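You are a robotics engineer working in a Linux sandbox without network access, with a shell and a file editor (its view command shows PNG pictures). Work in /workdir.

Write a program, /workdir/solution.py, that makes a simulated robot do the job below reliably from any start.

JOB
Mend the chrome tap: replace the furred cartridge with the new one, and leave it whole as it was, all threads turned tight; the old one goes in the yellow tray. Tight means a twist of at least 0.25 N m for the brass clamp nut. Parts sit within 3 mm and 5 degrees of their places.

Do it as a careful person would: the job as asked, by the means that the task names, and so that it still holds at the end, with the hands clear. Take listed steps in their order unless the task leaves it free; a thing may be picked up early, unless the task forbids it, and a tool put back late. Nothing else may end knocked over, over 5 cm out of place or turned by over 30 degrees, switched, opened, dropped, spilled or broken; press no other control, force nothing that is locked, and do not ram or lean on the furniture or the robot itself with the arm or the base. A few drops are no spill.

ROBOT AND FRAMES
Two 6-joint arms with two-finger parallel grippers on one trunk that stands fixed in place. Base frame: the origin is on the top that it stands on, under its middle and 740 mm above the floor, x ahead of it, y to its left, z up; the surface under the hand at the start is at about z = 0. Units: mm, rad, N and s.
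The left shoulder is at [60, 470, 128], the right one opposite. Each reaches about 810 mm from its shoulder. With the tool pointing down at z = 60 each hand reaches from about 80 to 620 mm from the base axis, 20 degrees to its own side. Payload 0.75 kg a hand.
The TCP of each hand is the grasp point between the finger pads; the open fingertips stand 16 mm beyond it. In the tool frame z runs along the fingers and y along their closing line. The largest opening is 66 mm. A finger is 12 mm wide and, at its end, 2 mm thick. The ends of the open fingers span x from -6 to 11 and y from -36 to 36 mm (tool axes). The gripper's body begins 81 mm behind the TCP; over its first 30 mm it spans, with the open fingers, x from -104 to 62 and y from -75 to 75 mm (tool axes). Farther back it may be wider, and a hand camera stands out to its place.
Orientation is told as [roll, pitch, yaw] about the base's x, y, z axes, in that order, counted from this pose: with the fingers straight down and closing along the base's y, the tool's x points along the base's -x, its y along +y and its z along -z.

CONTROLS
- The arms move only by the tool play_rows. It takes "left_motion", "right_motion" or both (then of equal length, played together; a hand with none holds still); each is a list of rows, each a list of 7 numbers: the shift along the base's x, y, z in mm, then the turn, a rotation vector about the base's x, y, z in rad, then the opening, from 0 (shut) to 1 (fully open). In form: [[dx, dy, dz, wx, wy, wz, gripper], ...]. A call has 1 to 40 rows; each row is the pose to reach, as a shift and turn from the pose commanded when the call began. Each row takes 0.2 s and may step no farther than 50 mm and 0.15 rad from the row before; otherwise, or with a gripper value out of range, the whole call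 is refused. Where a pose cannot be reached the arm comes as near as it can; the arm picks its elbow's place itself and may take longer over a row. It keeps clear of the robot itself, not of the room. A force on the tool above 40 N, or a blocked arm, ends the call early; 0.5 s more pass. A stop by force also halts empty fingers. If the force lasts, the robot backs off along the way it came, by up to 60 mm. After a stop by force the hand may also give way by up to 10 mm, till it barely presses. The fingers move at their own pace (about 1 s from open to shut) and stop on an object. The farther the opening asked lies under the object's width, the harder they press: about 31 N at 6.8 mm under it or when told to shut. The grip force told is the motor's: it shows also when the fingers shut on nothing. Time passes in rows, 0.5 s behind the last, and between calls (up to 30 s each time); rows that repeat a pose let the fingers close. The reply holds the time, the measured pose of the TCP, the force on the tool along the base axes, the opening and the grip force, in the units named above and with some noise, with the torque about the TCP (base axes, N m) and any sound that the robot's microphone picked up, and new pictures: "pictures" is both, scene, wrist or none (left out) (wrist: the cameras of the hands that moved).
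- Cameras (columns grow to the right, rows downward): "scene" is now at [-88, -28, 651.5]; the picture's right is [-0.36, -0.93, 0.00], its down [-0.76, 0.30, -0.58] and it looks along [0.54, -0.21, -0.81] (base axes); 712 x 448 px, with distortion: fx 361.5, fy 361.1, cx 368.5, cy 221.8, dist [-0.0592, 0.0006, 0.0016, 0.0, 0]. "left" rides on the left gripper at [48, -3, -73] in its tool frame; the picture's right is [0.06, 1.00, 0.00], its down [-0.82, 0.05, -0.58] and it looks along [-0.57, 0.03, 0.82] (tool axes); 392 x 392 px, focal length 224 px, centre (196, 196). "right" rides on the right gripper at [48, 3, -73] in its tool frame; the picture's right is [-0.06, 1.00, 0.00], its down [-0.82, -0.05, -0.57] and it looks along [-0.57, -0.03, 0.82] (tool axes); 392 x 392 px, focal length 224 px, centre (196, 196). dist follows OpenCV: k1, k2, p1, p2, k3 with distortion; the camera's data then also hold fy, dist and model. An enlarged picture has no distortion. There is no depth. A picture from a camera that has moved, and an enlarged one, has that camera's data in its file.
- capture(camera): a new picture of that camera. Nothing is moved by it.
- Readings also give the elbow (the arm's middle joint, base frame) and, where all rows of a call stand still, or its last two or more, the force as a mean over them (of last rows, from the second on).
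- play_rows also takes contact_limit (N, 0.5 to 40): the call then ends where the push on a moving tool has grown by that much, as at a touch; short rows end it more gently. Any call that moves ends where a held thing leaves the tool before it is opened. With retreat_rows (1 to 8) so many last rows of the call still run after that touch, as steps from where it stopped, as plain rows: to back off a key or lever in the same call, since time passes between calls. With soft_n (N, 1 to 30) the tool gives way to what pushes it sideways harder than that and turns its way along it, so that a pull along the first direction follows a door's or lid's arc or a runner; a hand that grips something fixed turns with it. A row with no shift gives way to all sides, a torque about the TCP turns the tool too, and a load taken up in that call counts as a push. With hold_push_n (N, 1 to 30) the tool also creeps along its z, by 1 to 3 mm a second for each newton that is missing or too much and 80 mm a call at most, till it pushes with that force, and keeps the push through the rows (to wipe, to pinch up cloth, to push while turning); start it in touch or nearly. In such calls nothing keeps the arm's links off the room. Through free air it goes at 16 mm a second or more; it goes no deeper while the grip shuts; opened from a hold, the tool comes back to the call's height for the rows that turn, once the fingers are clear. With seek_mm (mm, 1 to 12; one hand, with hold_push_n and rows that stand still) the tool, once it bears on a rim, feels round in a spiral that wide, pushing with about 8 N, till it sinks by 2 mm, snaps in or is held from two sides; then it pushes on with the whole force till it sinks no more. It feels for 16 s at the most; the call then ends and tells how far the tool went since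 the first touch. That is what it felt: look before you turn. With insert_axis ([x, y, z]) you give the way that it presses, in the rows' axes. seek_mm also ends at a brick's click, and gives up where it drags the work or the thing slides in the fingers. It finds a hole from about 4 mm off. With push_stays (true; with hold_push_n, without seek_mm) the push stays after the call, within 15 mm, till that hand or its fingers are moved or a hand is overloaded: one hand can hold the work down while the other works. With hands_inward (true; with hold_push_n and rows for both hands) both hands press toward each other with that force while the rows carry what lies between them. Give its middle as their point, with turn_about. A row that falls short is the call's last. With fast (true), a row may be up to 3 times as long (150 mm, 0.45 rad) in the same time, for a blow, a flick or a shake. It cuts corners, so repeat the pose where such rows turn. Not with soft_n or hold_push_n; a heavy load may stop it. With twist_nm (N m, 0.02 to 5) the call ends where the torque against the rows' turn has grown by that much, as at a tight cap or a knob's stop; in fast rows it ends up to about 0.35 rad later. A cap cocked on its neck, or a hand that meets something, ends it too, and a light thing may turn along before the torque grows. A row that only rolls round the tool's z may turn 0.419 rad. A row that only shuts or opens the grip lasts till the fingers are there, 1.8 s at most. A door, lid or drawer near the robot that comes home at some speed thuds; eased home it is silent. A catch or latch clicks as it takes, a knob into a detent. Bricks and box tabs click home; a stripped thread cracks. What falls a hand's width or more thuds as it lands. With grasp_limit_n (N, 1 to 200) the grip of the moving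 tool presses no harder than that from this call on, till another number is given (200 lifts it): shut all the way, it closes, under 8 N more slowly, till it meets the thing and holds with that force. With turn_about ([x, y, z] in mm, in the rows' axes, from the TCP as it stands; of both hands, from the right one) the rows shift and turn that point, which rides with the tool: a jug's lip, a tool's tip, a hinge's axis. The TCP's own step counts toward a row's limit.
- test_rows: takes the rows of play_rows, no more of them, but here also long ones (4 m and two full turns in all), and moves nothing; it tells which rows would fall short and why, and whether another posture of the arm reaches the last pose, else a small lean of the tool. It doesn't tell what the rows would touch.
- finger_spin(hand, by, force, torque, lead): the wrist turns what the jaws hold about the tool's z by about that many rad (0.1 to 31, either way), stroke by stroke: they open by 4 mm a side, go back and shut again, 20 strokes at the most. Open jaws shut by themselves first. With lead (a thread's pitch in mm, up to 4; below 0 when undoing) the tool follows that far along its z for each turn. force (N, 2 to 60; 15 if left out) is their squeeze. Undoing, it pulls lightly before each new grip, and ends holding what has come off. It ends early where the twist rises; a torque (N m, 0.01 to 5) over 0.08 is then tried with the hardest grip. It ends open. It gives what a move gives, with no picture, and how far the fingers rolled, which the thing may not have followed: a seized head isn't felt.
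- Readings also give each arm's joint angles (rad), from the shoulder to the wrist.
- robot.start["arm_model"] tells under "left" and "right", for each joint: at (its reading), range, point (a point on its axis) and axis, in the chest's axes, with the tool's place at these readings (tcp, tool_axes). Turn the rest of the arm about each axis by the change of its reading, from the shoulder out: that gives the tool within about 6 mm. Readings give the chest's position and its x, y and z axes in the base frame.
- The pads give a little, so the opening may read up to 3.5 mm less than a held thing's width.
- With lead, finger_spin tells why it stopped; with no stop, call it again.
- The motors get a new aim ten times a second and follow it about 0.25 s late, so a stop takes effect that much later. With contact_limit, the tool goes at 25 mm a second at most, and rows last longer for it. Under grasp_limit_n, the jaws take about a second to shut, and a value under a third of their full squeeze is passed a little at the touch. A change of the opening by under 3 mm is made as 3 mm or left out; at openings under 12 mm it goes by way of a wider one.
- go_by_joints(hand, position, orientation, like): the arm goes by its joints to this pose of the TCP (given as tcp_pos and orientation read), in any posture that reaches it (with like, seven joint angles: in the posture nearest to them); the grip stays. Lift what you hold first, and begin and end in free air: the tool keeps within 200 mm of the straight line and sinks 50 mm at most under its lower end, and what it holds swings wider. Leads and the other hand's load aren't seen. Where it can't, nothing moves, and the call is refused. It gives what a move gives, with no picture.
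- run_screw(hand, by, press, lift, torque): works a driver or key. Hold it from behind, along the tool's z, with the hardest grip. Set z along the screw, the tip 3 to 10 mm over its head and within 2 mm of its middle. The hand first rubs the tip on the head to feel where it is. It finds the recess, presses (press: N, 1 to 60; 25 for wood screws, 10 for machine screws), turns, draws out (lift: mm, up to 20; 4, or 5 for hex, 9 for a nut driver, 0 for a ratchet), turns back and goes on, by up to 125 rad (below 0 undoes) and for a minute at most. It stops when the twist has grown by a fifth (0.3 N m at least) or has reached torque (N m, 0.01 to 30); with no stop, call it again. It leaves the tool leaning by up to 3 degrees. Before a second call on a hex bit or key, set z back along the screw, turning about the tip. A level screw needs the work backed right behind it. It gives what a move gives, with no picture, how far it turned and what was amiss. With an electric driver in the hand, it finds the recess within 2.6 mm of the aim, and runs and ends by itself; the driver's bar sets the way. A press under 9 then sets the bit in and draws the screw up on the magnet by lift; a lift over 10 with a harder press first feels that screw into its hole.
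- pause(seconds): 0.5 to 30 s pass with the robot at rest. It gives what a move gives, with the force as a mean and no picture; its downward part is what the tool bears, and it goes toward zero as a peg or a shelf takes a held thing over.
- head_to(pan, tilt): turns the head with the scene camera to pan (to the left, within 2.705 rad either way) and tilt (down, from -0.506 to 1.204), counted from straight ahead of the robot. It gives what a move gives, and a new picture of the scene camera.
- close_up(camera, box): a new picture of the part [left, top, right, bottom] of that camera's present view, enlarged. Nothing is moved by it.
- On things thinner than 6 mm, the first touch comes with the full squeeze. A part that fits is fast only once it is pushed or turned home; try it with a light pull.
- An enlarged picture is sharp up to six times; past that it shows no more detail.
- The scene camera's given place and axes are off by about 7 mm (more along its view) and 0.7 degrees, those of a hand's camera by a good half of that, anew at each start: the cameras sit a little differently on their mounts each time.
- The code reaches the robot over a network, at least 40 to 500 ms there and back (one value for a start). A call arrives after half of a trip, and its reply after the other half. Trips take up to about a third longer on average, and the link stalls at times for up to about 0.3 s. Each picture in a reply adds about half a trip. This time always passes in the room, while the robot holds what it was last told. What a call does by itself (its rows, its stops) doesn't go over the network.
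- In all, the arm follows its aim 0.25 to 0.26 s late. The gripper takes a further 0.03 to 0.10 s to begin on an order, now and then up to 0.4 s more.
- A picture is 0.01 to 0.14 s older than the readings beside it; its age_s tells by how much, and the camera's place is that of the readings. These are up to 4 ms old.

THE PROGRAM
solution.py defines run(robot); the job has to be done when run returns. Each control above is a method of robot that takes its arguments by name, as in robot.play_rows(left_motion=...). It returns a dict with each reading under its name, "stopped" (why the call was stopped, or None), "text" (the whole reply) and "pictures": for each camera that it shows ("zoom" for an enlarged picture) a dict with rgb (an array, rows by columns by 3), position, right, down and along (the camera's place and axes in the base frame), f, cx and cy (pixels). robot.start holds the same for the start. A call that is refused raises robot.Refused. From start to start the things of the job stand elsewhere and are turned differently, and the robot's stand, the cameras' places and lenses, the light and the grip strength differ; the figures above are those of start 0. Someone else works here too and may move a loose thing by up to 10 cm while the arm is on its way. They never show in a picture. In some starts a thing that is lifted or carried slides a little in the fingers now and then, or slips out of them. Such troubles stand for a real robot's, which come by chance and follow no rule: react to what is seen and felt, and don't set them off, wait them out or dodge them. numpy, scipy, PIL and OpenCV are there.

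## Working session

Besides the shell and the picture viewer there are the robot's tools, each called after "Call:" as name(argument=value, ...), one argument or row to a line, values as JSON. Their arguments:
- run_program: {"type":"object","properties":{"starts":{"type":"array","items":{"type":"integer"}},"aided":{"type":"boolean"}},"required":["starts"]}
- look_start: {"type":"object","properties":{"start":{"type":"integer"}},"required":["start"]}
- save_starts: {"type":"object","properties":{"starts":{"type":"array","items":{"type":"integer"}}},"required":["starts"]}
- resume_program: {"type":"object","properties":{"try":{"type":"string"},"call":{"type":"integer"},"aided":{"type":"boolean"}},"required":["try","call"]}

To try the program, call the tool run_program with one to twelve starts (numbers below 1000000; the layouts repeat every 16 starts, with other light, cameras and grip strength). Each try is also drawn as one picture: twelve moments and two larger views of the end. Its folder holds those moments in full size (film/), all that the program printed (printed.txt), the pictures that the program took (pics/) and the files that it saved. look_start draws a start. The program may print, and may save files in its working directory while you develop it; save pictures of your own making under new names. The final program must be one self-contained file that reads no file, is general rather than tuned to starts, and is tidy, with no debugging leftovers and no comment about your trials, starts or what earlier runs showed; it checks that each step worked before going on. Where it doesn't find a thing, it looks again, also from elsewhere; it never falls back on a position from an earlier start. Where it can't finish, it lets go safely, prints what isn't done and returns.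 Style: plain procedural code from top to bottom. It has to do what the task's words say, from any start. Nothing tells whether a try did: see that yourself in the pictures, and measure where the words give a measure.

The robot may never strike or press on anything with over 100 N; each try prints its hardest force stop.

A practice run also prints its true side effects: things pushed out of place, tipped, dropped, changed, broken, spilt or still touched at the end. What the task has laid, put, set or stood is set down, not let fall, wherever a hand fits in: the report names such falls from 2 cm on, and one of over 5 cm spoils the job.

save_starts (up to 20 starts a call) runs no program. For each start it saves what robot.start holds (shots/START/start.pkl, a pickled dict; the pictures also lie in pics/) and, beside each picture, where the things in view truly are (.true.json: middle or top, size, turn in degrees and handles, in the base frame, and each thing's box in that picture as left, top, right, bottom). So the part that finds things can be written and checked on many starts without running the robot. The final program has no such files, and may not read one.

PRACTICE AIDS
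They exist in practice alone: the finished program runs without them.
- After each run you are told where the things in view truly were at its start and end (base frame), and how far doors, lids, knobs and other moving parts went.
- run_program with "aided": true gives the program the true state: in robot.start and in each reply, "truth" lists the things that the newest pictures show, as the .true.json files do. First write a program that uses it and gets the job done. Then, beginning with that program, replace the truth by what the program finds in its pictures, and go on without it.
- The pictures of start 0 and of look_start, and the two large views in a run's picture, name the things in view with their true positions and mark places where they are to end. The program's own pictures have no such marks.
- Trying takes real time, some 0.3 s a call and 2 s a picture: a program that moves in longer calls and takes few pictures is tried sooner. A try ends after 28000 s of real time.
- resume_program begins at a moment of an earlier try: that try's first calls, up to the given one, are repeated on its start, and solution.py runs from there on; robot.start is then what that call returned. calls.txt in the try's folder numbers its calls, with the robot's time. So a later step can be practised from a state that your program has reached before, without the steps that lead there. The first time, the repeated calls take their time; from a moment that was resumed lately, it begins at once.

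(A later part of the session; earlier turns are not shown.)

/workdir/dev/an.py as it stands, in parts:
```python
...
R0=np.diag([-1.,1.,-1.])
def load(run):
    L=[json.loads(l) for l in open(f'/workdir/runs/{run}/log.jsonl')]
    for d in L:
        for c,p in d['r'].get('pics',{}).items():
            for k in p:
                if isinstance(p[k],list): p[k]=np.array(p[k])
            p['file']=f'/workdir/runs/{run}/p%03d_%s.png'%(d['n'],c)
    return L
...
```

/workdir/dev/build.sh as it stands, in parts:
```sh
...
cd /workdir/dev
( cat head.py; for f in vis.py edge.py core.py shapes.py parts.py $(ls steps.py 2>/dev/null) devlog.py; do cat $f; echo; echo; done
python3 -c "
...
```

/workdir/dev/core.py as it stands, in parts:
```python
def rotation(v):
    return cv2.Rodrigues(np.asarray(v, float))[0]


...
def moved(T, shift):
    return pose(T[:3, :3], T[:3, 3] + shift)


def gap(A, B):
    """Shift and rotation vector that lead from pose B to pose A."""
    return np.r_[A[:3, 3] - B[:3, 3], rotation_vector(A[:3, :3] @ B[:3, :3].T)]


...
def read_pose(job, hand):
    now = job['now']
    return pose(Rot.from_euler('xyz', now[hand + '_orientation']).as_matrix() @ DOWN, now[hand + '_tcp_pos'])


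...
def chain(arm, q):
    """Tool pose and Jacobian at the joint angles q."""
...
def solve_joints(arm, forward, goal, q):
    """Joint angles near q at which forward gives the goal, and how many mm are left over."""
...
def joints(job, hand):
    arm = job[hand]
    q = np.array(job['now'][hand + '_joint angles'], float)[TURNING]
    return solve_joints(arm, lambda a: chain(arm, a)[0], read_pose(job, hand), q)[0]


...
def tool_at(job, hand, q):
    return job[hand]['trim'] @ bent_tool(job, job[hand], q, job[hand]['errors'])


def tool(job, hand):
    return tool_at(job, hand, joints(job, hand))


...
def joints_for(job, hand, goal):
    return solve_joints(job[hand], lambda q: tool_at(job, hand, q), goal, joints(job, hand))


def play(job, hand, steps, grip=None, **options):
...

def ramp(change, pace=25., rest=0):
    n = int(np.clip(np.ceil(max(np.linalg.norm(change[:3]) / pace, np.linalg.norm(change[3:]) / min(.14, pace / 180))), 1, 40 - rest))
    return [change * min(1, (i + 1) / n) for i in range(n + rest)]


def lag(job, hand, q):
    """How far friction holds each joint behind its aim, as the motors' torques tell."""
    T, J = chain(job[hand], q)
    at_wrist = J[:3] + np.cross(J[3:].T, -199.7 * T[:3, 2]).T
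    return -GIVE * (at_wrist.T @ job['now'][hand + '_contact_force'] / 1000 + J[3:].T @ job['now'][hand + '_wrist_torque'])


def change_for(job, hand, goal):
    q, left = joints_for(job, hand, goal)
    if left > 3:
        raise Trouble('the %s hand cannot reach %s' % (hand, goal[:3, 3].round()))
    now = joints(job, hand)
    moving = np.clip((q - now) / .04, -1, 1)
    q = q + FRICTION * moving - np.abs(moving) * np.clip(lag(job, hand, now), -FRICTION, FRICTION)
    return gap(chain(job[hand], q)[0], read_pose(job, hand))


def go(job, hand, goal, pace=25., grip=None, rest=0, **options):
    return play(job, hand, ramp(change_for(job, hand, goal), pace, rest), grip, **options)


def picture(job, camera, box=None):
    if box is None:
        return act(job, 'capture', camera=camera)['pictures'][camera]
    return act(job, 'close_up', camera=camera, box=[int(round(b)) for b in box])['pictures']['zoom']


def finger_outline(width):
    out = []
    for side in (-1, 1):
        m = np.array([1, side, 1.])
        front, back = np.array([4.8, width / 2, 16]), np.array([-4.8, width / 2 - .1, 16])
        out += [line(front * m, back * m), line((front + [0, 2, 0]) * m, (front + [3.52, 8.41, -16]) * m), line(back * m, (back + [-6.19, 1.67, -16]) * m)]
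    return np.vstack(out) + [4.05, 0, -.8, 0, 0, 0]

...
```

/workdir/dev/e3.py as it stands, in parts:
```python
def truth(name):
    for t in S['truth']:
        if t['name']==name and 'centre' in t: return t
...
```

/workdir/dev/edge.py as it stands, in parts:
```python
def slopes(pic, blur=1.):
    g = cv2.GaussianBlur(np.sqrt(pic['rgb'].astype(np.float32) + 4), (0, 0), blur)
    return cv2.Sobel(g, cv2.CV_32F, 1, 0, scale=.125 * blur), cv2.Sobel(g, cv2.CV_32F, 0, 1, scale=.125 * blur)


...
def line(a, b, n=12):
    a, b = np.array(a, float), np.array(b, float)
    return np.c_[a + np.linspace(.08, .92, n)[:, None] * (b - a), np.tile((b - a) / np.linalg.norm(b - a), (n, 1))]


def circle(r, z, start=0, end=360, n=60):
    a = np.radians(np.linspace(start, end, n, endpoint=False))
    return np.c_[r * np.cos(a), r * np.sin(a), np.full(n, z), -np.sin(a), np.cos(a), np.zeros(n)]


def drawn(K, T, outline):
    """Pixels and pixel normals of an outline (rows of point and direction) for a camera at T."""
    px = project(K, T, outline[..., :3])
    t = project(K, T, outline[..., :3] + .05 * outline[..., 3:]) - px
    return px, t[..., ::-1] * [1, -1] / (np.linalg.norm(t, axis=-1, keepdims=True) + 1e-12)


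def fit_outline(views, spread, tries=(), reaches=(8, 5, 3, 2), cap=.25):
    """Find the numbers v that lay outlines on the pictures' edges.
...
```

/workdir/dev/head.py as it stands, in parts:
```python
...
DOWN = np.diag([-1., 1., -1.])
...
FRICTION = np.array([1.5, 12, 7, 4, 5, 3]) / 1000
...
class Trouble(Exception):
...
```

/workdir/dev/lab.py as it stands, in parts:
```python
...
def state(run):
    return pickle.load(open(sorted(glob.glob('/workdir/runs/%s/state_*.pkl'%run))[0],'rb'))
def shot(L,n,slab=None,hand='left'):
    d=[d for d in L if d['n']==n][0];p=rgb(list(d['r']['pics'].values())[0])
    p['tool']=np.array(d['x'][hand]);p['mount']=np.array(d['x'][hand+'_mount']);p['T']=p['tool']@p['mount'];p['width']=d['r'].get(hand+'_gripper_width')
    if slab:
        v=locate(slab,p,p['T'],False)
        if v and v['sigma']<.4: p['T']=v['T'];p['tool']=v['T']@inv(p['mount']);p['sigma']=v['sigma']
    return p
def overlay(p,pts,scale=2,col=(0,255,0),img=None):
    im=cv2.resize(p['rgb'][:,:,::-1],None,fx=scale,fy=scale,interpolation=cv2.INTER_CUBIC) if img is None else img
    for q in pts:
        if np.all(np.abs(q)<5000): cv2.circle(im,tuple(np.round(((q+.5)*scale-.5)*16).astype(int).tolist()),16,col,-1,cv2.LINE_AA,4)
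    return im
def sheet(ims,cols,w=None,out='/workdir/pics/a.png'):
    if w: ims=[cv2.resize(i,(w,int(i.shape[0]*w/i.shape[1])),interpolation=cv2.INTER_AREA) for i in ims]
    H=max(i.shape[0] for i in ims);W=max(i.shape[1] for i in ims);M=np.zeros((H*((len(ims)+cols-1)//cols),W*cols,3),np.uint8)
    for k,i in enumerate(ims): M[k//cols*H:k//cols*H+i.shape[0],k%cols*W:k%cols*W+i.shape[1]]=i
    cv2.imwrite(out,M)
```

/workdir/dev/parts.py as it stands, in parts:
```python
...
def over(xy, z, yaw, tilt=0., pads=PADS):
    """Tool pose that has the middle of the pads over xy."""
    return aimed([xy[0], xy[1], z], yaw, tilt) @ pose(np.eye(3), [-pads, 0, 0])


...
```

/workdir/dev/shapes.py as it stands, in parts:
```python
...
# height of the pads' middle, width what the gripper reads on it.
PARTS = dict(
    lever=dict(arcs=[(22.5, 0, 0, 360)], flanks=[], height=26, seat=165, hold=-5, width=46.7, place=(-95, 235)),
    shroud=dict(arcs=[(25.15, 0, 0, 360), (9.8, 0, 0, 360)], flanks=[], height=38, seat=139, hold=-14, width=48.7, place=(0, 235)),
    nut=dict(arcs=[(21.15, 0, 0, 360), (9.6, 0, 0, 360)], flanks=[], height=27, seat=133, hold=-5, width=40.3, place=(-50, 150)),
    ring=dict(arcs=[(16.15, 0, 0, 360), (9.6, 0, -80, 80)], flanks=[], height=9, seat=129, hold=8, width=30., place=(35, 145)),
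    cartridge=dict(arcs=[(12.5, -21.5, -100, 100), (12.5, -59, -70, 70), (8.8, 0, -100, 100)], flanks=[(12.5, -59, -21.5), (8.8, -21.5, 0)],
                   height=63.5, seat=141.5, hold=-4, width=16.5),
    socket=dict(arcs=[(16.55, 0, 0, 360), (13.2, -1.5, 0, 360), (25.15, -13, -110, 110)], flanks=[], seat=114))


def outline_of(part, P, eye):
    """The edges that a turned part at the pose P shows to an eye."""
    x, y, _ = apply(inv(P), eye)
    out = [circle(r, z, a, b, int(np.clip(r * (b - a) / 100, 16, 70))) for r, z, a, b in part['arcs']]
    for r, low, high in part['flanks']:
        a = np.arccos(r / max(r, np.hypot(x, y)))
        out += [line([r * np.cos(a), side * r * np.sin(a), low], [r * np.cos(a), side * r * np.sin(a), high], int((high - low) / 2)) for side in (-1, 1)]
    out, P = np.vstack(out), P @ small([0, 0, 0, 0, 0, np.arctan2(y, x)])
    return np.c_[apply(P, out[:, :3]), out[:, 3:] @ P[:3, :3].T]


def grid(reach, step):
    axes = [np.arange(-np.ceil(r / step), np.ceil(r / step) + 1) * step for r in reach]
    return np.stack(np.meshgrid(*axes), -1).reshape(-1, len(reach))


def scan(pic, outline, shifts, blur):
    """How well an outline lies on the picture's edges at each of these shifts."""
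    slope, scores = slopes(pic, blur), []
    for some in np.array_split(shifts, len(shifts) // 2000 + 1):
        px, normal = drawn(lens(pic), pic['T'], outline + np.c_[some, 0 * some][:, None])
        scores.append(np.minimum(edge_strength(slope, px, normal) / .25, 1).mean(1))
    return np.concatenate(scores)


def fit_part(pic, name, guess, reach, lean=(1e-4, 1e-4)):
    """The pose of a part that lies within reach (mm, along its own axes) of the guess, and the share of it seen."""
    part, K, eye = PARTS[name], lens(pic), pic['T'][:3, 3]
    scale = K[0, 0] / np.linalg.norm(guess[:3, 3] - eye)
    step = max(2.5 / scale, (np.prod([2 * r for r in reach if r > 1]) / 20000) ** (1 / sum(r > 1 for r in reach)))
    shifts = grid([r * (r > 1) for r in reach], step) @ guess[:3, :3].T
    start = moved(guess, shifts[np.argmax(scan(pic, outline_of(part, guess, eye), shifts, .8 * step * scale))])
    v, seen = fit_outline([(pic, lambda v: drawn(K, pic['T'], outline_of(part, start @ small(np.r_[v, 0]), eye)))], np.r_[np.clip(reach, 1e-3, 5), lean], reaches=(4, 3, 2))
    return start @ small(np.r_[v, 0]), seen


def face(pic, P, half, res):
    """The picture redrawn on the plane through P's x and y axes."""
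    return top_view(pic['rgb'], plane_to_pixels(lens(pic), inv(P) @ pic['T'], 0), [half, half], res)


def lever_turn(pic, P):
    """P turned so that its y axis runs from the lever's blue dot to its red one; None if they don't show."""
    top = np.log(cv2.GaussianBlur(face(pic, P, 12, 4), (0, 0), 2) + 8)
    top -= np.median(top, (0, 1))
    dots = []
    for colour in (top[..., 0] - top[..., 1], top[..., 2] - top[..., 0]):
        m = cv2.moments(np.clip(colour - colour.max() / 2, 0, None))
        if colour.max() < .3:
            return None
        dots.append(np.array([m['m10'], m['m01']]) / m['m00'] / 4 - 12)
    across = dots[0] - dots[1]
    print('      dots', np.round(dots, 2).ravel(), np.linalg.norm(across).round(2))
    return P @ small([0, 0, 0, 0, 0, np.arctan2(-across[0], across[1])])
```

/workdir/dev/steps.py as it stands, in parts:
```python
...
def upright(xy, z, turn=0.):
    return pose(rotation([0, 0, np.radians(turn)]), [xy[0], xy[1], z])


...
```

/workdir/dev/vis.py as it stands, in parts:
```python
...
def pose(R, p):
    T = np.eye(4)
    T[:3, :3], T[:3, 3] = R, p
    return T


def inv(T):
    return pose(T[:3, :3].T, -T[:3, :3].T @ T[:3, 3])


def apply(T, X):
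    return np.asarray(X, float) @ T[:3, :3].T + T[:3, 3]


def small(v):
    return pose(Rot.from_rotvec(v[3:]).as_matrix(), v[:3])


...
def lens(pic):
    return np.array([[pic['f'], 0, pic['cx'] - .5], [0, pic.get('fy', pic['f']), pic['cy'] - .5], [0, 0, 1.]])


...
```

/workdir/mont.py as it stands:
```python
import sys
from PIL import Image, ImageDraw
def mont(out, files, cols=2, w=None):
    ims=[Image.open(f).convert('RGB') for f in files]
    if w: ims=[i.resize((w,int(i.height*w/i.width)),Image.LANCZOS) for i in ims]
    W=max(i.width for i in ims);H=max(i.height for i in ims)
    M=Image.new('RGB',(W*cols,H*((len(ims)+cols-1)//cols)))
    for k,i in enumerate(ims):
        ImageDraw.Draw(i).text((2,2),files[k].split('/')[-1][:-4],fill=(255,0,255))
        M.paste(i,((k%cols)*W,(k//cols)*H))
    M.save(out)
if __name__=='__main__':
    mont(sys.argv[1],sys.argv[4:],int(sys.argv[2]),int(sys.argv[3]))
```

```bash
cd /workdir; ls runs/021_start2/*.png | tr '\n' ' ' | sed 's#runs/021_start2/##g'; python3 mont.py pics/a.png 4 392 runs/021_start2/p{055,147,151,157,158,159,164,165,170,172,177}_*.png 2>&1 | tail -1
```

```text
film.png p047_zoom.png p053_zoom.png p054_zoom.png p058_zoom.png p064_zoom.png p078_zoom.png p082_zoom.png p088_zoom.png p124_zoom.png p129_zoom.png p136_zoom.png p147_zoom.png p151_zoom.png p159_zoom.png p160_zoom.png p164_zoom.png p165_zoom.png p170_zoom.png p172_zoom.png p177_zoom.png FileNotFoundError: [Errno 2] No such file or directory: 'runs/021_start2/p055_*.png'
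```

```bash
cd /workdir/dev; cat > lg.py <<'E'
import sys
from an import *
L=load(sys.argv[1]);a,b=int(sys.argv[2]),int(sys.argv[3]);h=sys.argv[4] if len(sys.argv)>4 else 'left'
for d in L:
    if a<=d['n']<=b:
        r=d['r'];kw=dict(d['kw']);m=kw.pop(h+'_motion',None)
        if h+'_tcp_pos' not in r or d['call']!='play_rows': print(d['n'],d['call']);continue
        T=np.array(d['x'][h]);e=np.degrees(Rot.from_matrix(T[:3,:3]@R0).as_euler('xyz'))
        print(d['n'],'cmd',None if m is None else (len(m),np.round(m[-1],2).tolist()),kw if m else '','->',T[:3,3].round(1),e.round(1),'F',r[h+'_contact_force'],'Tz',r[h+'_wrist_torque'][2],'w',r[h+'_gripper_width'],'q6',r[h+'_joint angles'][-1],(r['stopped'] or '')[:60])
E
python3 lg.py 021_start2 143 156; cd ..; python3 mont.py pics/a.png 4 392 runs/021_start2/p{054,147,151,159,164,165,170,177}_*.png
```

```text
143 cmd (2, [0.96, -0.86, 13.88, -0.01, -0.01, -0.0, 0.0]) {} -> [  4.1  -4.  151.3] [ -0.3  -0.5 -34.7] F [-12.0, 14.6, -6.0] Tz 0.05 w 30.2 q6 0.288 
144 cmd (2, [-0.52, 1.45, 8.68, 0.02, 0.01, -0.01, 0.0]) {} -> [  3.8  -3.4 163.5] [ -0.2   0.  -34.8] F [-13.1, 15.2, -6.4] Tz 0.02 w 30.2 q6 0.288 
145 cmd (2, [-0.07, 0.68, 8.44, 0.0, 0.0, -0.0, 0.0]) {} -> [  3.7  -2.9 171.5] [ -0.    0.4 -34.8] F [-13.3, 14.9, -6.5] Tz 0.03 w 30.2 q6 0.29 
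146 cmd (2, [0.08, 0.15, 8.72, -0.0, -0.0, -0.0, 0.0]) {} -> [  4.   -3.6 178.1] [ -0.2   0.5 -34.6] F [3.7, -4.0, 3.4] Tz 0.04 w 30.2 q6 0.293 
147 close_up
148 cmd (3, [-27.47, 69.43, 4.59, -0.01, -0.0, 0.02, 0.0]) {} -> [-17.7  59.8 191.9] [ -1.2  -2.9 -34.7] F [19.5, -22.8, 13.2] Tz -0.01 w 30.1 q6 0.241 
149 cmd (4, [51.16, 75.05, -46.48, 0.2, 0.26, -0.03, 0.0]) {} -> [-14.2  94.6 159.6] [ -2.   16.7 -44.3] F [-19.7, -6.6, 17.4] Tz -0.13 w 24.2 q6 0.017 
150 cmd (6, [54.71, 45.39, -117.27, 0.03, -0.05, 0.17, 0.0]) {} -> [-19.6  83.7 155.5] [ -3.1  15.4 -46.9] F [-6.4, 2.1, -6.6] Tz -0.05 w 19.0 q6 -0.005 stopped in row 2 (left hand): the force on the tool passed i
151 close_up
152 cmd (29, [53.16, 60.39, -153.94, 0.09, -0.01, 0.22, 0.0]) {} -> [-18.   78.5 153.6] [ -3.5  11.4 -47.6] F [-1.2, -0.2, -5.2] Tz -0.12 w 18.1 q6 -0.021 stopped in row 8 (left hand): the force on the tool passed i
153 cmd (30, [51.51, 66.56, -153.54, 0.15, 0.04, 0.22, 0.0]) {} -> [-22.1  65.6 140.2] [ -4.1   8.2 -49.4] F [0.9, -0.4, 1.0] Tz 0.04 w 12.2 q6 -0.037 stopped in row 11 (left hand): the force on the tool passed 
154 cmd (28, [61.5, 75.79, -132.97, 0.16, 0.05, 0.25, 0.0]) {} -> [ 32.7 137.   25.6] [  0.3  15.2 -36.3] F [-4.7, -0.4, 20.9] Tz -0.12 w 12.0 q6 0.021 
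155 cmd (1, [0.0, 0.0, 0.0, 0.0, 0.0, 0.0, 1.0]) {} -> [ 47.5 158.5  25.9] [  0.6  15.4 -35. ] F [-8.7, 12.0, 19.6] Tz -0.29 w 64.5 q6 -0.003 
156 cmd (5, [2.72, -1.21, 84.56, -0.02, -0.03, -0.01, 1.0]) {} -> [ 40.  144.6  79.9] [  1.   15.8 -34.5] F [0.6, -1.0, -5.7] Tz -0.02 w 65.2 q6 0.035 
```

View /workdir/pics/a.png

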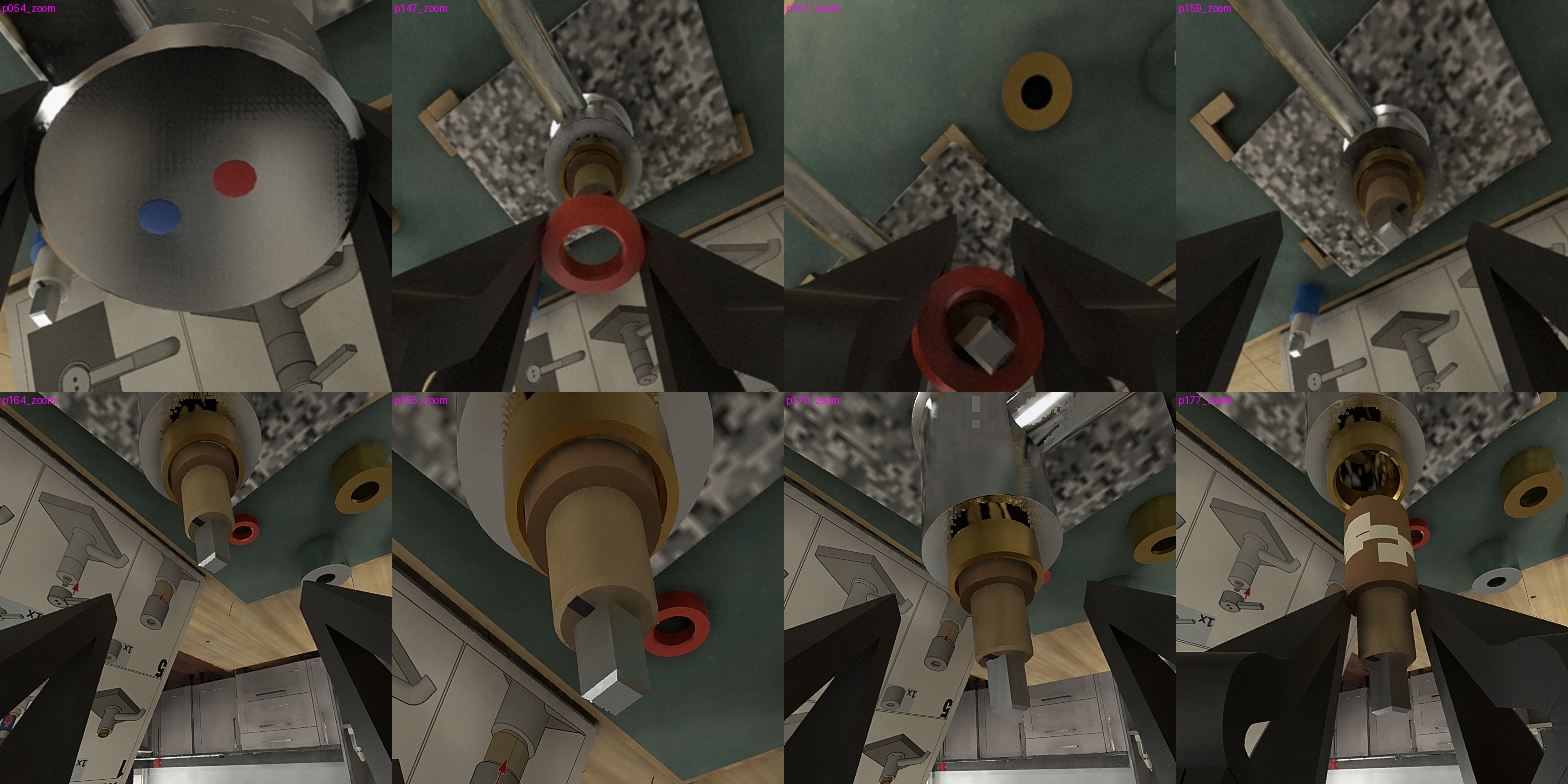

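```bash
cd /workdir/dev; cat > tr.py <<'E'
import sys
from an import *
L=load(sys.argv[1]);a,b=int(sys.argv[2]),int(sys.argv[3])
for d in L:
    t=d['r'].get('truth')
    if a<=d['n']<=b and t and d['r'].get('pics'):
        print(d['n'],[(x['name'][-9:],x['centre'],x['yaw'],x['tilt']) for x in t if 'centre' in x and any(k in x['name'] for k in sys.argv[4:])])
E
python3 tr.py 021_start2 120 152 ring furred body; python3 lg.py 021_start2 89 123 | cut -c1-190
```

```text
124 [('rust ring', [390.0, 40.0, 125.0], -53.0, 0), ('cartridge', [390.0, 40.0, 118.0], -90.0, 0), (' tap body', [344.0, 40.0, 62.0], -90.0, 0)]
129 [(' tap body', [344.0, 40.0, 62.0], -90.0, 0)]
136 [('rust ring', [391.0, 39.0, 125.0], -52.0, 0), ('cartridge', [390.0, 40.0, 118.0], -89.0, 0), (' tap body', [344.0, 40.0, 62.0], -90.0, 0)]
147 [('rust ring', [391.0, 39.0, 172.0], -53.0, 0), ('cartridge', [390.0, 41.0, 118.0], -88.0, 0), (' tap body', [344.0, 40.0, 62.0], -90.0, 0)]
151 [('rust ring', [376.0, 117.0, 177.0], -60.0, 51), ('cartridge', [381.0, 103.0, 155.0], -92.0, 30), (' tap body', [343.0, 70.0, 96.0], -87.0, 26)]
89 cmd (2, [-5.7, 1.82, 0.04, -0.03, -0.02, 0.02, 1.0]) {} -> [  4.2  -1.4 174.7] [ -0.2  -0.2 -34.9] F [16.2, -18.2, 5.7] Tz 0.0 w 65.7 q6 0.283 
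90 cmd (3, [-4.35, 2.08, -14.55, 0.01, 0.01, 0.0, 1.0]) {} -> [ -3.1   0.1 161. ] [  0.    0.1 -34.9] F [15.1, -19.0, 5.4] Tz -0.05 w 65.7 q6 0.291 
91 cmd (3, [3.47, 0.35, -13.61, 0.0, 0.0, 0.0, 1.0]) {} -> [ -0.7   1.  153.1] [  0.1   0.  -35.1] F [10.1, -13.2, 4.6] Tz 0.01 w 65.7 q6 0.284 
92 cmd (3, [1.12, -0.63, -14.44, 0.0, 0.0, 0.0, 1.0]) {} -> [ -0.4   0.9 137.9] [  0.1   0.4 -35.1] F [5.4, -6.9, 1.5] Tz -0.02 w 65.7 q6 0.283 
93 cmd (2, [1.16, -0.83, -11.33, -0.0, -0.0, 0.01, 1.0]) {} -> [  1.1   0.3 125.8] [  0.1   0.1 -35.1] F [10.1, -13.4, 4.3] Tz 0.0 w 65.7 q6 0.283 
94 cmd (1, [0.0, 0.0, 0.0, 0.0, 0.0, 0.0, 0.85]) {} -> [  1.2   0.6 125.6] [  0.1   0.2 -34.9] F [5.0, -5.9, 0.3] Tz 0.02 w 55.7 q6 0.284 
95 cmd (8, [0.0, 0.0, 0.0, -0.16, -0.16, -2.88, 0.85]) {} -> [  2.7   0.6 121.8] [ -0.4   0.2 160.4] F [14.1, -16.8, 3.2] Tz 0.01 w 55.7 q6 -2.59 
96 cmd (1, [-2.08, -0.47, 7.56, -0.0, 0.01, -0.0, 0.85]) {} -> [  0.5   1.8 125.3] [ -0.3  -0.4 160.2] F [-0.2, 0.3, -5.0] Tz 0.05 w 55.7 q6 -2.594 
97 cmd (1, [0.45, -1.78, 2.66, -0.01, -0.01, 0.01, 0.85]) {} -> [  0.9   0.9 128.8] [ -0.1  -0.1 160.2] F [0.7, -0.6, -4.3] Tz -0.04 w 55.7 q6 -2.592 
98 cmd (1, [0.0, 0.0, 0.0, 0.0, 0.0, 0.0, 0.0]) {} -> [  1.    0.1 131.8] [  0.    0.1 160.2] F [5.8, -7.3, -0.5] Tz -0.04 w 40.2 q6 -2.592 
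99 cmd (13, [0.07, 0.09, 1.25, 0.28, 0.36, 5.18, 0.0]) {} -> [  1.2  -0.1 133.1] [ 0.   0.2 97.6] F [6.9, -7.9, -0.5] Tz -0.08 w 39.9 q6 2.597 
100 cmd (1, [0.0, 0.0, 0.0, 0.0, 0.0, 0.0, 0.85]) {} -> [  1.2  -0.2 133.3] [-0.   0.2 98.2] F [7.2, -6.6, -0.2] Tz -0.02 w 55.9 q6 2.609 
101 cmd (14, [0.0, 0.0, 0.0, -0.29, -0.36, -5.19, 0.85]) {} -> [  0.6  -1.6 135.9] [  0.4   0.6 160.2] F [7.5, -8.8, 0.9] Tz 0.0 w 55.9 q6 -2.59 
102 cmd (1, [0.14, 1.8, -9.02, 0.01, 0.01, 0.0, 0.85]) {} -> [ -0.4   0.2 127.8] [ -0.1   0.1 159.5] F [11.0, -14.3, 3.1] Tz 0.01 w 55.9 q6 -2.602 
103 cmd (1, [1.48, -0.46, 0.95, 0.0, 0.0, 0.01, 0.85]) {} -> [  0.2   0.2 132. ] [  0.1   0.1 159.9] F [-8.0, 9.5, -5.6] Tz 0.03 w 55.9 q6 -2.595 
104 cmd (1, [0.73, -0.29, -3.72, 0.0, 0.0, 0.0, 0.85]) {} -> [  0.5   0.  134.1] [  0.1   0.3 160.4] F [-9.4, 10.5, -2.1] Tz -0.03 w 55.9 q6 -2.588 
105 cmd (1, [0.0, 0.0, 0.0, 0.0, 0.0, 0.0, 0.0]) {} -> [  1.   -0.7 132.8] [  0.1   0.1 160.5] F [-2.3, 3.3, 2.5] Tz 0.03 w 39.9 q6 -2.585 
106 cmd (13, [0.09, 0.07, 1.25, 0.36, 0.28, 5.18, 0.0]) {} -> [  1.1  -0.5 133.7] [ 0.3  0.4 97.9] F [4.8, -6.5, 6.6] Tz -0.1 w 39.9 q6 2.602 
107 cmd (1, [0.0, 0.0, 0.0, 0.0, 0.0, 0.0, 0.85]) {} -> [  1.3  -0.5 133.8] [ 0.2  0.4 98.2] F [-2.3, 3.6, 0.0] Tz 0.0 w 55.9 q6 2.608 
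108 cmd (14, [0.0, 0.0, 0.0, -0.36, -0.28, -5.19, 0.85]) {} -> [  4.3   0.2 129.2] [ -0.1  -0.2 160.8] F [3.7, -4.4, 1.6] Tz -0.01 w 55.9 q6 -2.587 
109 cmd (1, [-3.96, 0.25, 1.96, -0.0, -0.0, 0.0, 0.85]) {} -> [  0.7  -0.5 125.2] [ -0.3  -0.6 160.2] F [15.3, -17.5, 2.9] Tz -0.03 w 55.9 q6 -2.59 
110 cmd (1, [0.07, 0.77, 4.96, -0.01, -0.01, 0.01, 0.85]) {} -> [ -0.2   0.1 130. ] [ -0.3  -0.  160.7] F [15.1, -18.4, 3.6] Tz -0.03 w 55.9 q6 -2.581 
111 cmd (1, [0.0, 0.0, 0.0, 0.0, 0.0, 0.0, 0.0]) {} -> [ -0.4   0.1 130.2] [ -0.2  -0.1 160.6] F [13.1, -14.7, 1.9] Tz -0.06 w 40.5 q6 -2.581 
112 cmd (13, [0.07, 0.08, 1.25, 0.3, 0.33, 5.18, 0.0]) {} -> [  1.1   1.1 131.4] [ 0.   0.2 97.9] F [10.9, -12.0, 2.3] Tz -0.03 w 40.0 q6 2.604 
113 cmd (1, [0.0, 0.0, 0.0, 0.0, 0.0, 0.0, 0.85]) {} -> [  1.5   0.6 130.6] [ 0.   0.4 98.5] F [15.4, -17.5, 3.4] Tz -0.03 w 56.0 q6 2.613 
114 cmd (14, [0.0, 0.0, 0.0, -0.3, -0.33, -5.19, 0.85]) {} -> [  0.1   0.3 135.1] [  0.3   0.5 160.7] F [9.8, -12.6, 4.4] Tz -0.03 w 56.0 q6 -2.583 
115 cmd (1, [0.95, -0.52, -5.86, 0.01, 0.01, -0.0, 0.85]) {} -> [ -0.3   0.7 136.5] [  0.1   0.2 160.4] F [-11.3, 16.1, -4.8] Tz 0.06 w 56.0 q6 -2.587 
116 cmd (1, [1.31, -0.81, -4.67, 0.0, 0.0, 0.01, 0.85]) {} -> [  0.6  -0.5 135.1] [  0.2   0.4 160.4] F [-0.9, 1.7, 2.0] Tz 0.0 w 56.0 q6 -2.588 
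117 cmd (1, [0.24, 0.56, -3.59, 0.01, 0.01, 0.01, 0.85]) {} -> [  0.3  -0.5 129. ] [ -0.   -0.2 160.6] F [-9.4, 10.5, -2.3] Tz 0.01 w 56.0 q6 -2.583 
118 cmd (1, [0.0, 0.0, 0.0, 0.0, 0.0, 0.0, 0.0]) {} -> [  0.9  -0.  127.4] [ -0.1  -0.3 160.6] F [-11.1, 11.7, -0.8] Tz 0.01 w 40.2 q6 -2.583 
119 cmd (13, [0.1, 0.06, 1.25, 0.4, 0.23, 5.18, 0.0]) {} -> [  1.1   0.2 128.2] [ 0.6 -0.1 98.2] F [1.9, -3.3, 3.2] Tz -0.05 w 40.0 q6 2.608 
120 cmd (3, [0.02, 0.29, 16.62, -0.0, -0.0, -0.0, 0.0]) {} -> [  1.5   0.  144.3] [ 0.4 -0.1 98.9] F [-12.4, 15.2, -6.6] Tz -0.02 w 40.0 q6 2.618 
121 cmd (2, [-0.33, 0.28, 12.37, -0.0, 0.0, -0.02, 0.0]) {} -> [  0.9  -0.1 157. ] [ 0.6 -0.2 98.1] F [-12.9, 14.7, -6.6] Tz 0.04 w 40.0 q6 2.608 
122 cmd (2, [0.56, 0.25, 13.04, -0.0, -0.0, -0.0, 0.0]) {} -> [  1.1  -0.6 170. ] [ 0.7 -0.1 98.1] F [-13.1, 16.3, -6.5] Tz 0.04 w 40.0 q6 2.608 
123 cmd (3, [0.59, 0.7, 15.17, -0.0, -0.01, -0.0, 0.0]) {} -> [  1.   -0.3 185.8] [ 0.4  0.2 98.2] F [-13.1, 14.8, -7.8] Tz -0.01 w 40.0 q6 2.609 
```

```bash
cd /workdir/dev
cat > t20.py <<'E'
from lab import *
A=load('021_start2');B=load('019_start2');slab=state('019_start2')['slab']
def sq(h,z,yaw=0):
    c=[(h,h),(-h,h),(-h,-h),(h,-h)];o=np.vstack([line(c[i]+(z,),c[(i+1)%4]+(z,),8) for i in range(4)]);R=rotation([0,0,yaw]);return np.c_[o[:,:3]@R.T,o[:,3:]@R.T]
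ps=[shot(A,165,None,'right'),shot(A,170,slab,'right'),shot(A,160,None),shot(A,159,slab)]
def model(v,p,k):
    P=pose(rotation([v[2],v[3],0]),[1+v[0],v[1],120])
    part=dict(arcs=[(12.5,v[5],-100,100),(8.8+v[6],v[5],-80,80),(8.8+v[6],20.5+v[7],-110,110),(7.8+v[8],21.5+v[9],-80,80)],flanks=[(8.8+v[6],1,20)] if k<2 else [])
    o=outline_of(part,P,p['T'][:3,3]);s=sq(4.7+v[10],38+v[11],v[4])
    o=np.vstack([o,np.c_[apply(P,s[:,:3]),s[:,3:]@P[:3,:3].T],outline_of(dict(arcs=[(16.55,0,-100,100)],flanks=[]),pose(np.eye(3),[1+v[12],v[13],114]),p['T'][:3,3])])
    return drawn(lens(p),p['T'],o)
views=[(p,lambda v,p=p,k=k:model(v,p,k)) for k,p in enumerate(ps)]
tries=[[x,y,a,b,w]+[0]*7+[x,y] for x in(-1,0,1) for y in(-1,0,1) for a in (-.03,0,.03) for b in(-.03,0,.03) for w in(-.1,0,.1)]
v,seen=fit_outline(views,[2,2,.03,.03,.1,1,.5,1,.5,1,.5,1,1,1],tries,reaches=(8,5,4,3,2))
print(v,seen)
ims=[overlay(p,f(v)[0],2) for p,f in views[:3]]
PARTS['ring']['arcs']=[(16.15,0,70,290),(16.15,-9,-65,65),(16,0,-65,65),(9.6,-1,-70,70),(9.5,-8,130,230)]
for L,n in ((A,147),(B,147),(B,152)):
    p=shot(L,n,slab);P,seen=fit_part(p,'ring',p['tool']@pose(DOWN,[4,0,8]),(10,2,10),(.02,.1))
    print(P[:3,3],np.degrees(P[:2,2]),seen)
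    px=drawn(lens(p),p['T'],outline_of(PARTS['ring'],P,p['T'][:3,3]))[0]
    ims.append(cv2.getRectSubPix(overlay(p,px,6),(784,784),tuple(px.mean(0)*6)))
sheet(ims,3,520)
E
python3 t20.py
```

```text
[-0.551 -0.348 -0.     0.001  0.069  0.365  0.218  2.48   0.169  1.023 -0.595 -0.25  -0.353 -0.062] 0.6866666666666666
[  2.1    -1.995 176.347] [-1.182  0.813] 0.9345794392523364
[  3.193  -1.932 180.079] [-1.472  1.37 ] 0.9065420560747663
[ 43.027 137.857  19.859] [-0.084  0.653] 1.0
```

View /workdir/pics/a.png

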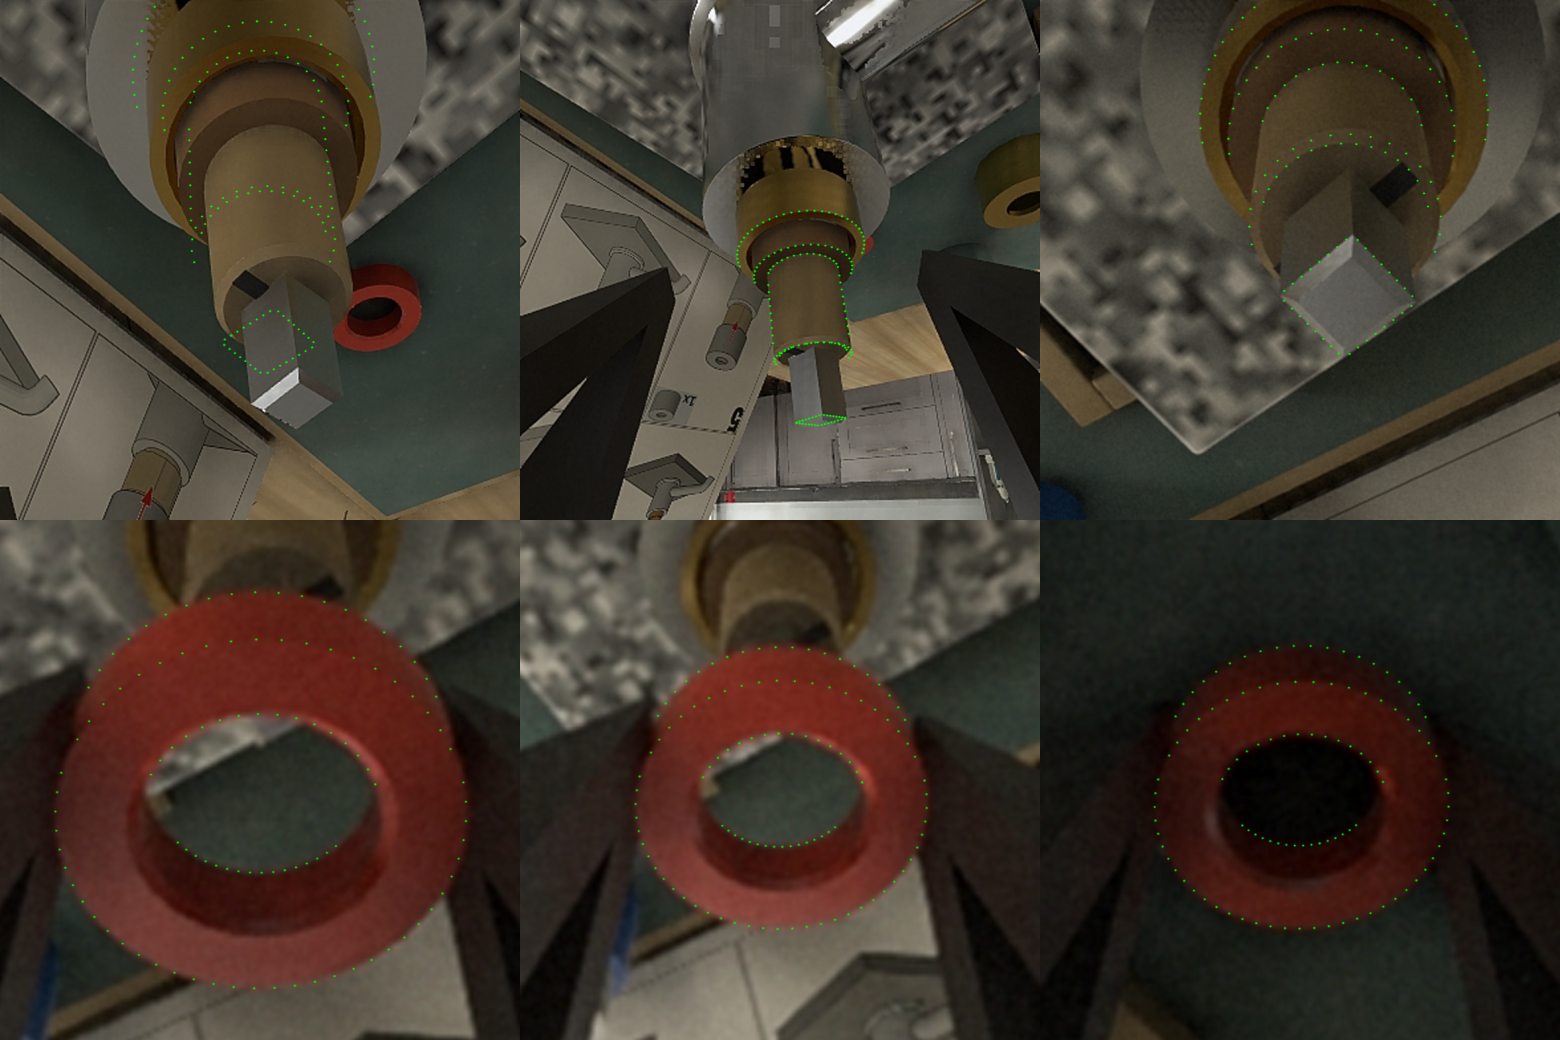

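```bash
cd /workdir/dev; python3 - <<'E'
s=open('core.py').read()
a=s.index('def change_for');b=s.index('def picture')
s=s[:a]+'''def go(job, hand, goal, pace=25., grip=None, rest=0, **options):
    """Move the true tool straight to the goal, each joint's aim leading by what its friction takes."""
    arm, start, q = job[hand], tool(job, hand), joints(job, hand)
    behind = np.clip(lag(job, hand, q), -FRICTION, FRICTION)
    rows, moving, stirred = [], np.zeros(6), np.zeros(6)
    for step in ramp(gap(goal, start), pace):
        on_way, last = pose(rotation(step[3:]) @ start[:3, :3], start[:3, 3] + step[:3]), q
        q, short = solve_joints(arm, lambda a: tool_at(job, hand, a), on_way, last)
        if short > 3:
            raise Trouble('the %s hand cannot reach %s' % (hand, on_way[:3, 3].round()))
        moving = np.clip(moving + (q - last) / .04, -1, 1)
        stirred = np.maximum(stirred, np.abs(moving))
        rows.append(gap(chain(arm, q + FRICTION * moving - stirred * behind)[0], read_pose(job, hand)))
    return play(job, hand, rows + rows[-1:] * rest, grip, **options)


'''+s[b:]
a=s.index('def ramp');b=s.index('def lag')
s=s[:a]+'''def ramp(change, pace=25.):
    n = max(1, int(np.ceil(max(np.linalg.norm(change[:3]) / min(pace, 30), np.linalg.norm(change[3:]) / min(.095, pace / 180)))))
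    return [change * (i + 1) / n for i in range(n)]


'''+s[b:]
open('core.py','w').write(s)
s=open('shapes.py').read()
a=s.index('PARTS = dict');b=s.index('def grid')
s=s[:a]+'''PARTS = dict(
    lever=dict(arcs=[(22.5, 0, 0, 360), (24, -1.5, -60, 60)], height=26, seat=165, hold=-5, width=46.7, place=(-95, 235)),
    shroud=dict(arcs=[(25.15, 0, 0, 360), (9.8, 0, 0, 360)], height=38, seat=139, hold=-14, width=48.7, place=(0, 235)),
    nut=dict(arcs=[(21.15, 0, 0, 360), (9.6, 0, 0, 360)], height=27, seat=133, hold=-5, width=40.3, place=(-50, 150)),
    ring=dict(arcs=[(16.1, 0, 0, 360), (16.1, -9, -65, 65), (9.6, -1, -70, 70), (9.5, -8, 130, 230)], height=9, seat=129, hold=7, width=30., place=(35, 145)),
    cartridge=dict(arcs=[(12.5, -23.3, -100, 100), (12.5, -61, -70, 70), (9, -23.3, -70, 70), (9, -.7, -100, 100)], flanks=[(12.5, -61, -23.3), (9, -23.3, -1)],
                   height=65.5, seat=143.5, hold=-3, width=16.5),
    socket=dict(arcs=[(16.55, 0, 0, 360), (13.2, -1.5, 0, 360), (25.15, -13, -110, 110)], seat=114),
    tray=dict(boxes=[(45, 55, 0), (40, 50, 0)], height=30))


def outline_of(part, P, eye):
    """The edges that a part at the pose P shows to an eye."""
    x, y, _ = apply(inv(P), eye)
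    turned = [circle(r, z, a, b, int(np.clip(r * (b - a) / 100, 16, 70))) for r, z, a, b in part.get('arcs', [])]
    for r, low, high in part.get('flanks', []):
        a = np.arccos(r / max(r, np.hypot(x, y)))
        turned += [line([r * np.cos(a), side * r * np.sin(a), low], [r * np.cos(a), side * r * np.sin(a), high], int((high - low) / 2)) for side in (-1, 1)]
    fixed = []
    for a, b, z in part.get('boxes', []):
        corners = [(a, b, z), (-a, b, z), (-a, -b, z), (a, -b, z)]
        fixed += [line(corners[i - 1], corners[i]) for i in range(4)]
    facing = P @ small([0, 0, 0, 0, 0, np.arctan2(y, x)])
    return np.vstack([np.c_[apply(Q, edge[:, :3]), edge[:, 3:] @ Q[:3, :3].T] for Q, edges in ((facing, turned), (P, fixed)) for edge in edges])


'''+s[b:]
a=s.index('def fit_part');b=s.index('def face')
s=s[:a]+'''def fit_part(pic, part, guess, reach, turn=(0, 0, 0), turns=(0,)):
    """The pose of a part near the guess, and the share of its outline that was seen.

    It is sought within reach (mm along its own axes) and at each of the turns; turn tells how freely it may then lean and turn.
    """
    K, eye = lens(pic), pic['T'][:3, 3]
    scale = K[0, 0] / np.linalg.norm(guess[:3, 3] - eye)
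    wide = np.array(reach) * (np.array(reach) > 1)
    step = max(2.5 / scale, (np.prod(2 * wide[wide > 0]) * len(turns) / 20000) ** (1 / (wide > 0).sum()))
    shifts, slope = grid(wide, step) @ guess[:3, :3].T, slopes(pic, .8 * step * scale)
    starts = [guess @ small([0, 0, 0, 0, 0, np.radians(a)]) for a in turns]
    scores = np.array([scan(pic, slope, outline_of(part, start, eye), shifts) for start in starts])
    i, j = np.unravel_index(np.argmax(scores), scores.shape)
    start = moved(starts[i], shifts[j])
    spread = np.maximum(np.r_[np.minimum(reach, 5), turn], [1e-3] * 3 + [1e-5] * 3)
    v, seen = fit_outline([(pic, lambda v: drawn(K, pic['T'], outline_of(part, start @ small(v), eye)))], spread, reaches=(4, 3, 2))
    return start @ small(v), seen


'''+s[b:]
s=s.replace('''def scan(pic, outline, shifts, blur):''','''def scan(pic, slope, outline, shifts):''').replace("slope, scores = slopes(pic, blur), []","scores = []")
s=s.replace("    print('      dots', np.round(dots, 2).ravel(), np.linalg.norm(across).round(2))\n","")
open('shapes.py','w').write(s)
E
cat > t21.py <<'E'
from lab import *
A=load('021_start2');B=load('019_start2');slab=state('019_start2')['slab']
ims=[]
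for L,n,h,G in ((A,177,'right',lambda p:upright(apply(p['tool'],[4,0,0]),p['tool'][2,3]+10,47)),(B,176,'left',lambda p:p['tool']@pose(DOWN,[0,0,0]))):
  for zb in (-60,-61,-62):
    p=shot(L,n,slab,h);part=dict(PARTS['cartridge']);part['arcs']=[(12.5, -23.3, -100, 100), (12.5, zb, -70, 70), (9, -23.3, -70, 70), (9, -.7, -100, 100)]
    P,seen=fit_part(p,part,G(p),(10,2,10),(.02,.1,0));print(n,zb,P[:3,3],np.degrees(P[:2,2]),seen)
    px=drawn(lens(p),p['T'],outline_of(part,P,p['T'][:3,3]))[0]
    if zb==-61: ims.append(cv2.getRectSubPix(overlay(p,px,4),(784,784),tuple(px.mean(0)*4)))
sheet(ims,2,600)
import pickle
for s in (2,5,7,9,12,14):
    job=pickle.load(open('/workdir/runs/015_start%d/state_44.pkl'%s,'rb'));job['now']=[d for d in load('015_start%d'%s) if d['n']==44][0]['r']
    zs=[z for z in range(170,300) if joints_for(job,'left',over([0,0],z,-35,pads=0))[1]<1]
    out=[]
    for G in (over([0,0],140,57,35),over([0,0],195,57,35),over([96,-130],70,40,35),over([-55,-229],70,55,35),over([-140,-200],50,90,-30),over([-140,-200],50,115,-30),over([-140,-200],50,65,-30)):
        q,l=joints_for(job,'right',G);out.append((q[[1,2,3,4,5]].round(1).tolist(),round(l,1)))
    print(s,max(zs),job['base'][:2,3].round(),*out,sep='\n   ' if s in(2,5) else ' ') if s in (2,5) else print(s,max(zs))
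print(job['right']['range'].T)
E
python3 t21.py
```

```text
177 -60 [  2.672  -0.136 192.024] [ 0.919 -2.326] 0.8805970149253731
177 -61 [  2.004  -0.959 192.635] [ 0.035 -3.411] 0.8582089552238806
177 -62 [  1.637  -1.393 192.925] [-0.663 -4.194] 0.8582089552238806
176 -60 [  8.001  -4.812 185.904] [ 3.532 -1.712] 0.8432835820895522
176 -61 [  7.992  -4.819 185.512] [ 3.086 -1.544] 0.8283582089552238
176 -62 [  7.829  -4.673 185.553] [ 2.625 -1.223] 0.8283582089552238
2
   198
   [-396.  -39.]
   ([0.6, 1.2, -0.1, 0.8, -0.0], np.float64(0.0))
   ([0.5, 1.0, -0.1, 1.0, -0.0], np.float64(0.0))
   ([0.5, 1.5, -0.1, 0.6, 0.0], np.float64(0.0))
   ([0.0, 2.3, 0.4, 0.3, -0.6], np.float64(0.0))
   ([0.5, 1.6, -0.3, 1.6, -0.4], np.float64(0.0))
   ([0.4, 1.7, -0.4, 1.5, -0.7], np.float64(0.0))
   ([0.5, 1.5, -0.1, 1.7, -0.1], np.float64(0.0))
5
   229
   [-290.    8.]
   ([0.2, 1.7, -0.1, 0.6, 0.3], np.float64(0.0))
   ([0.2, 1.6, -0.1, 0.8, 0.3], np.float64(0.0))
   ([0.2, 2.0, -0.2, 0.4, 0.4], np.float64(0.0))
   ([-0.4, 2.6, 0.2, 0.3, -0.1], np.float64(0.0))
   ([0.3, 2.0, -0.1, 1.4, -0.1], np.float64(0.0))
   ([0.2, 2.0, -0.2, 1.4, -0.4], np.float64(0.0))
   ([0.3, 1.9, 0.1, 1.5, 0.1], np.float64(0.0))
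7 210
9 197
12 290
14 203
[[-3.054 -1.815  0.035 -3.054 -1.833 -3.054]
 [ 3.054  1.222  3.107  3.054  2.199  3.054]]
```

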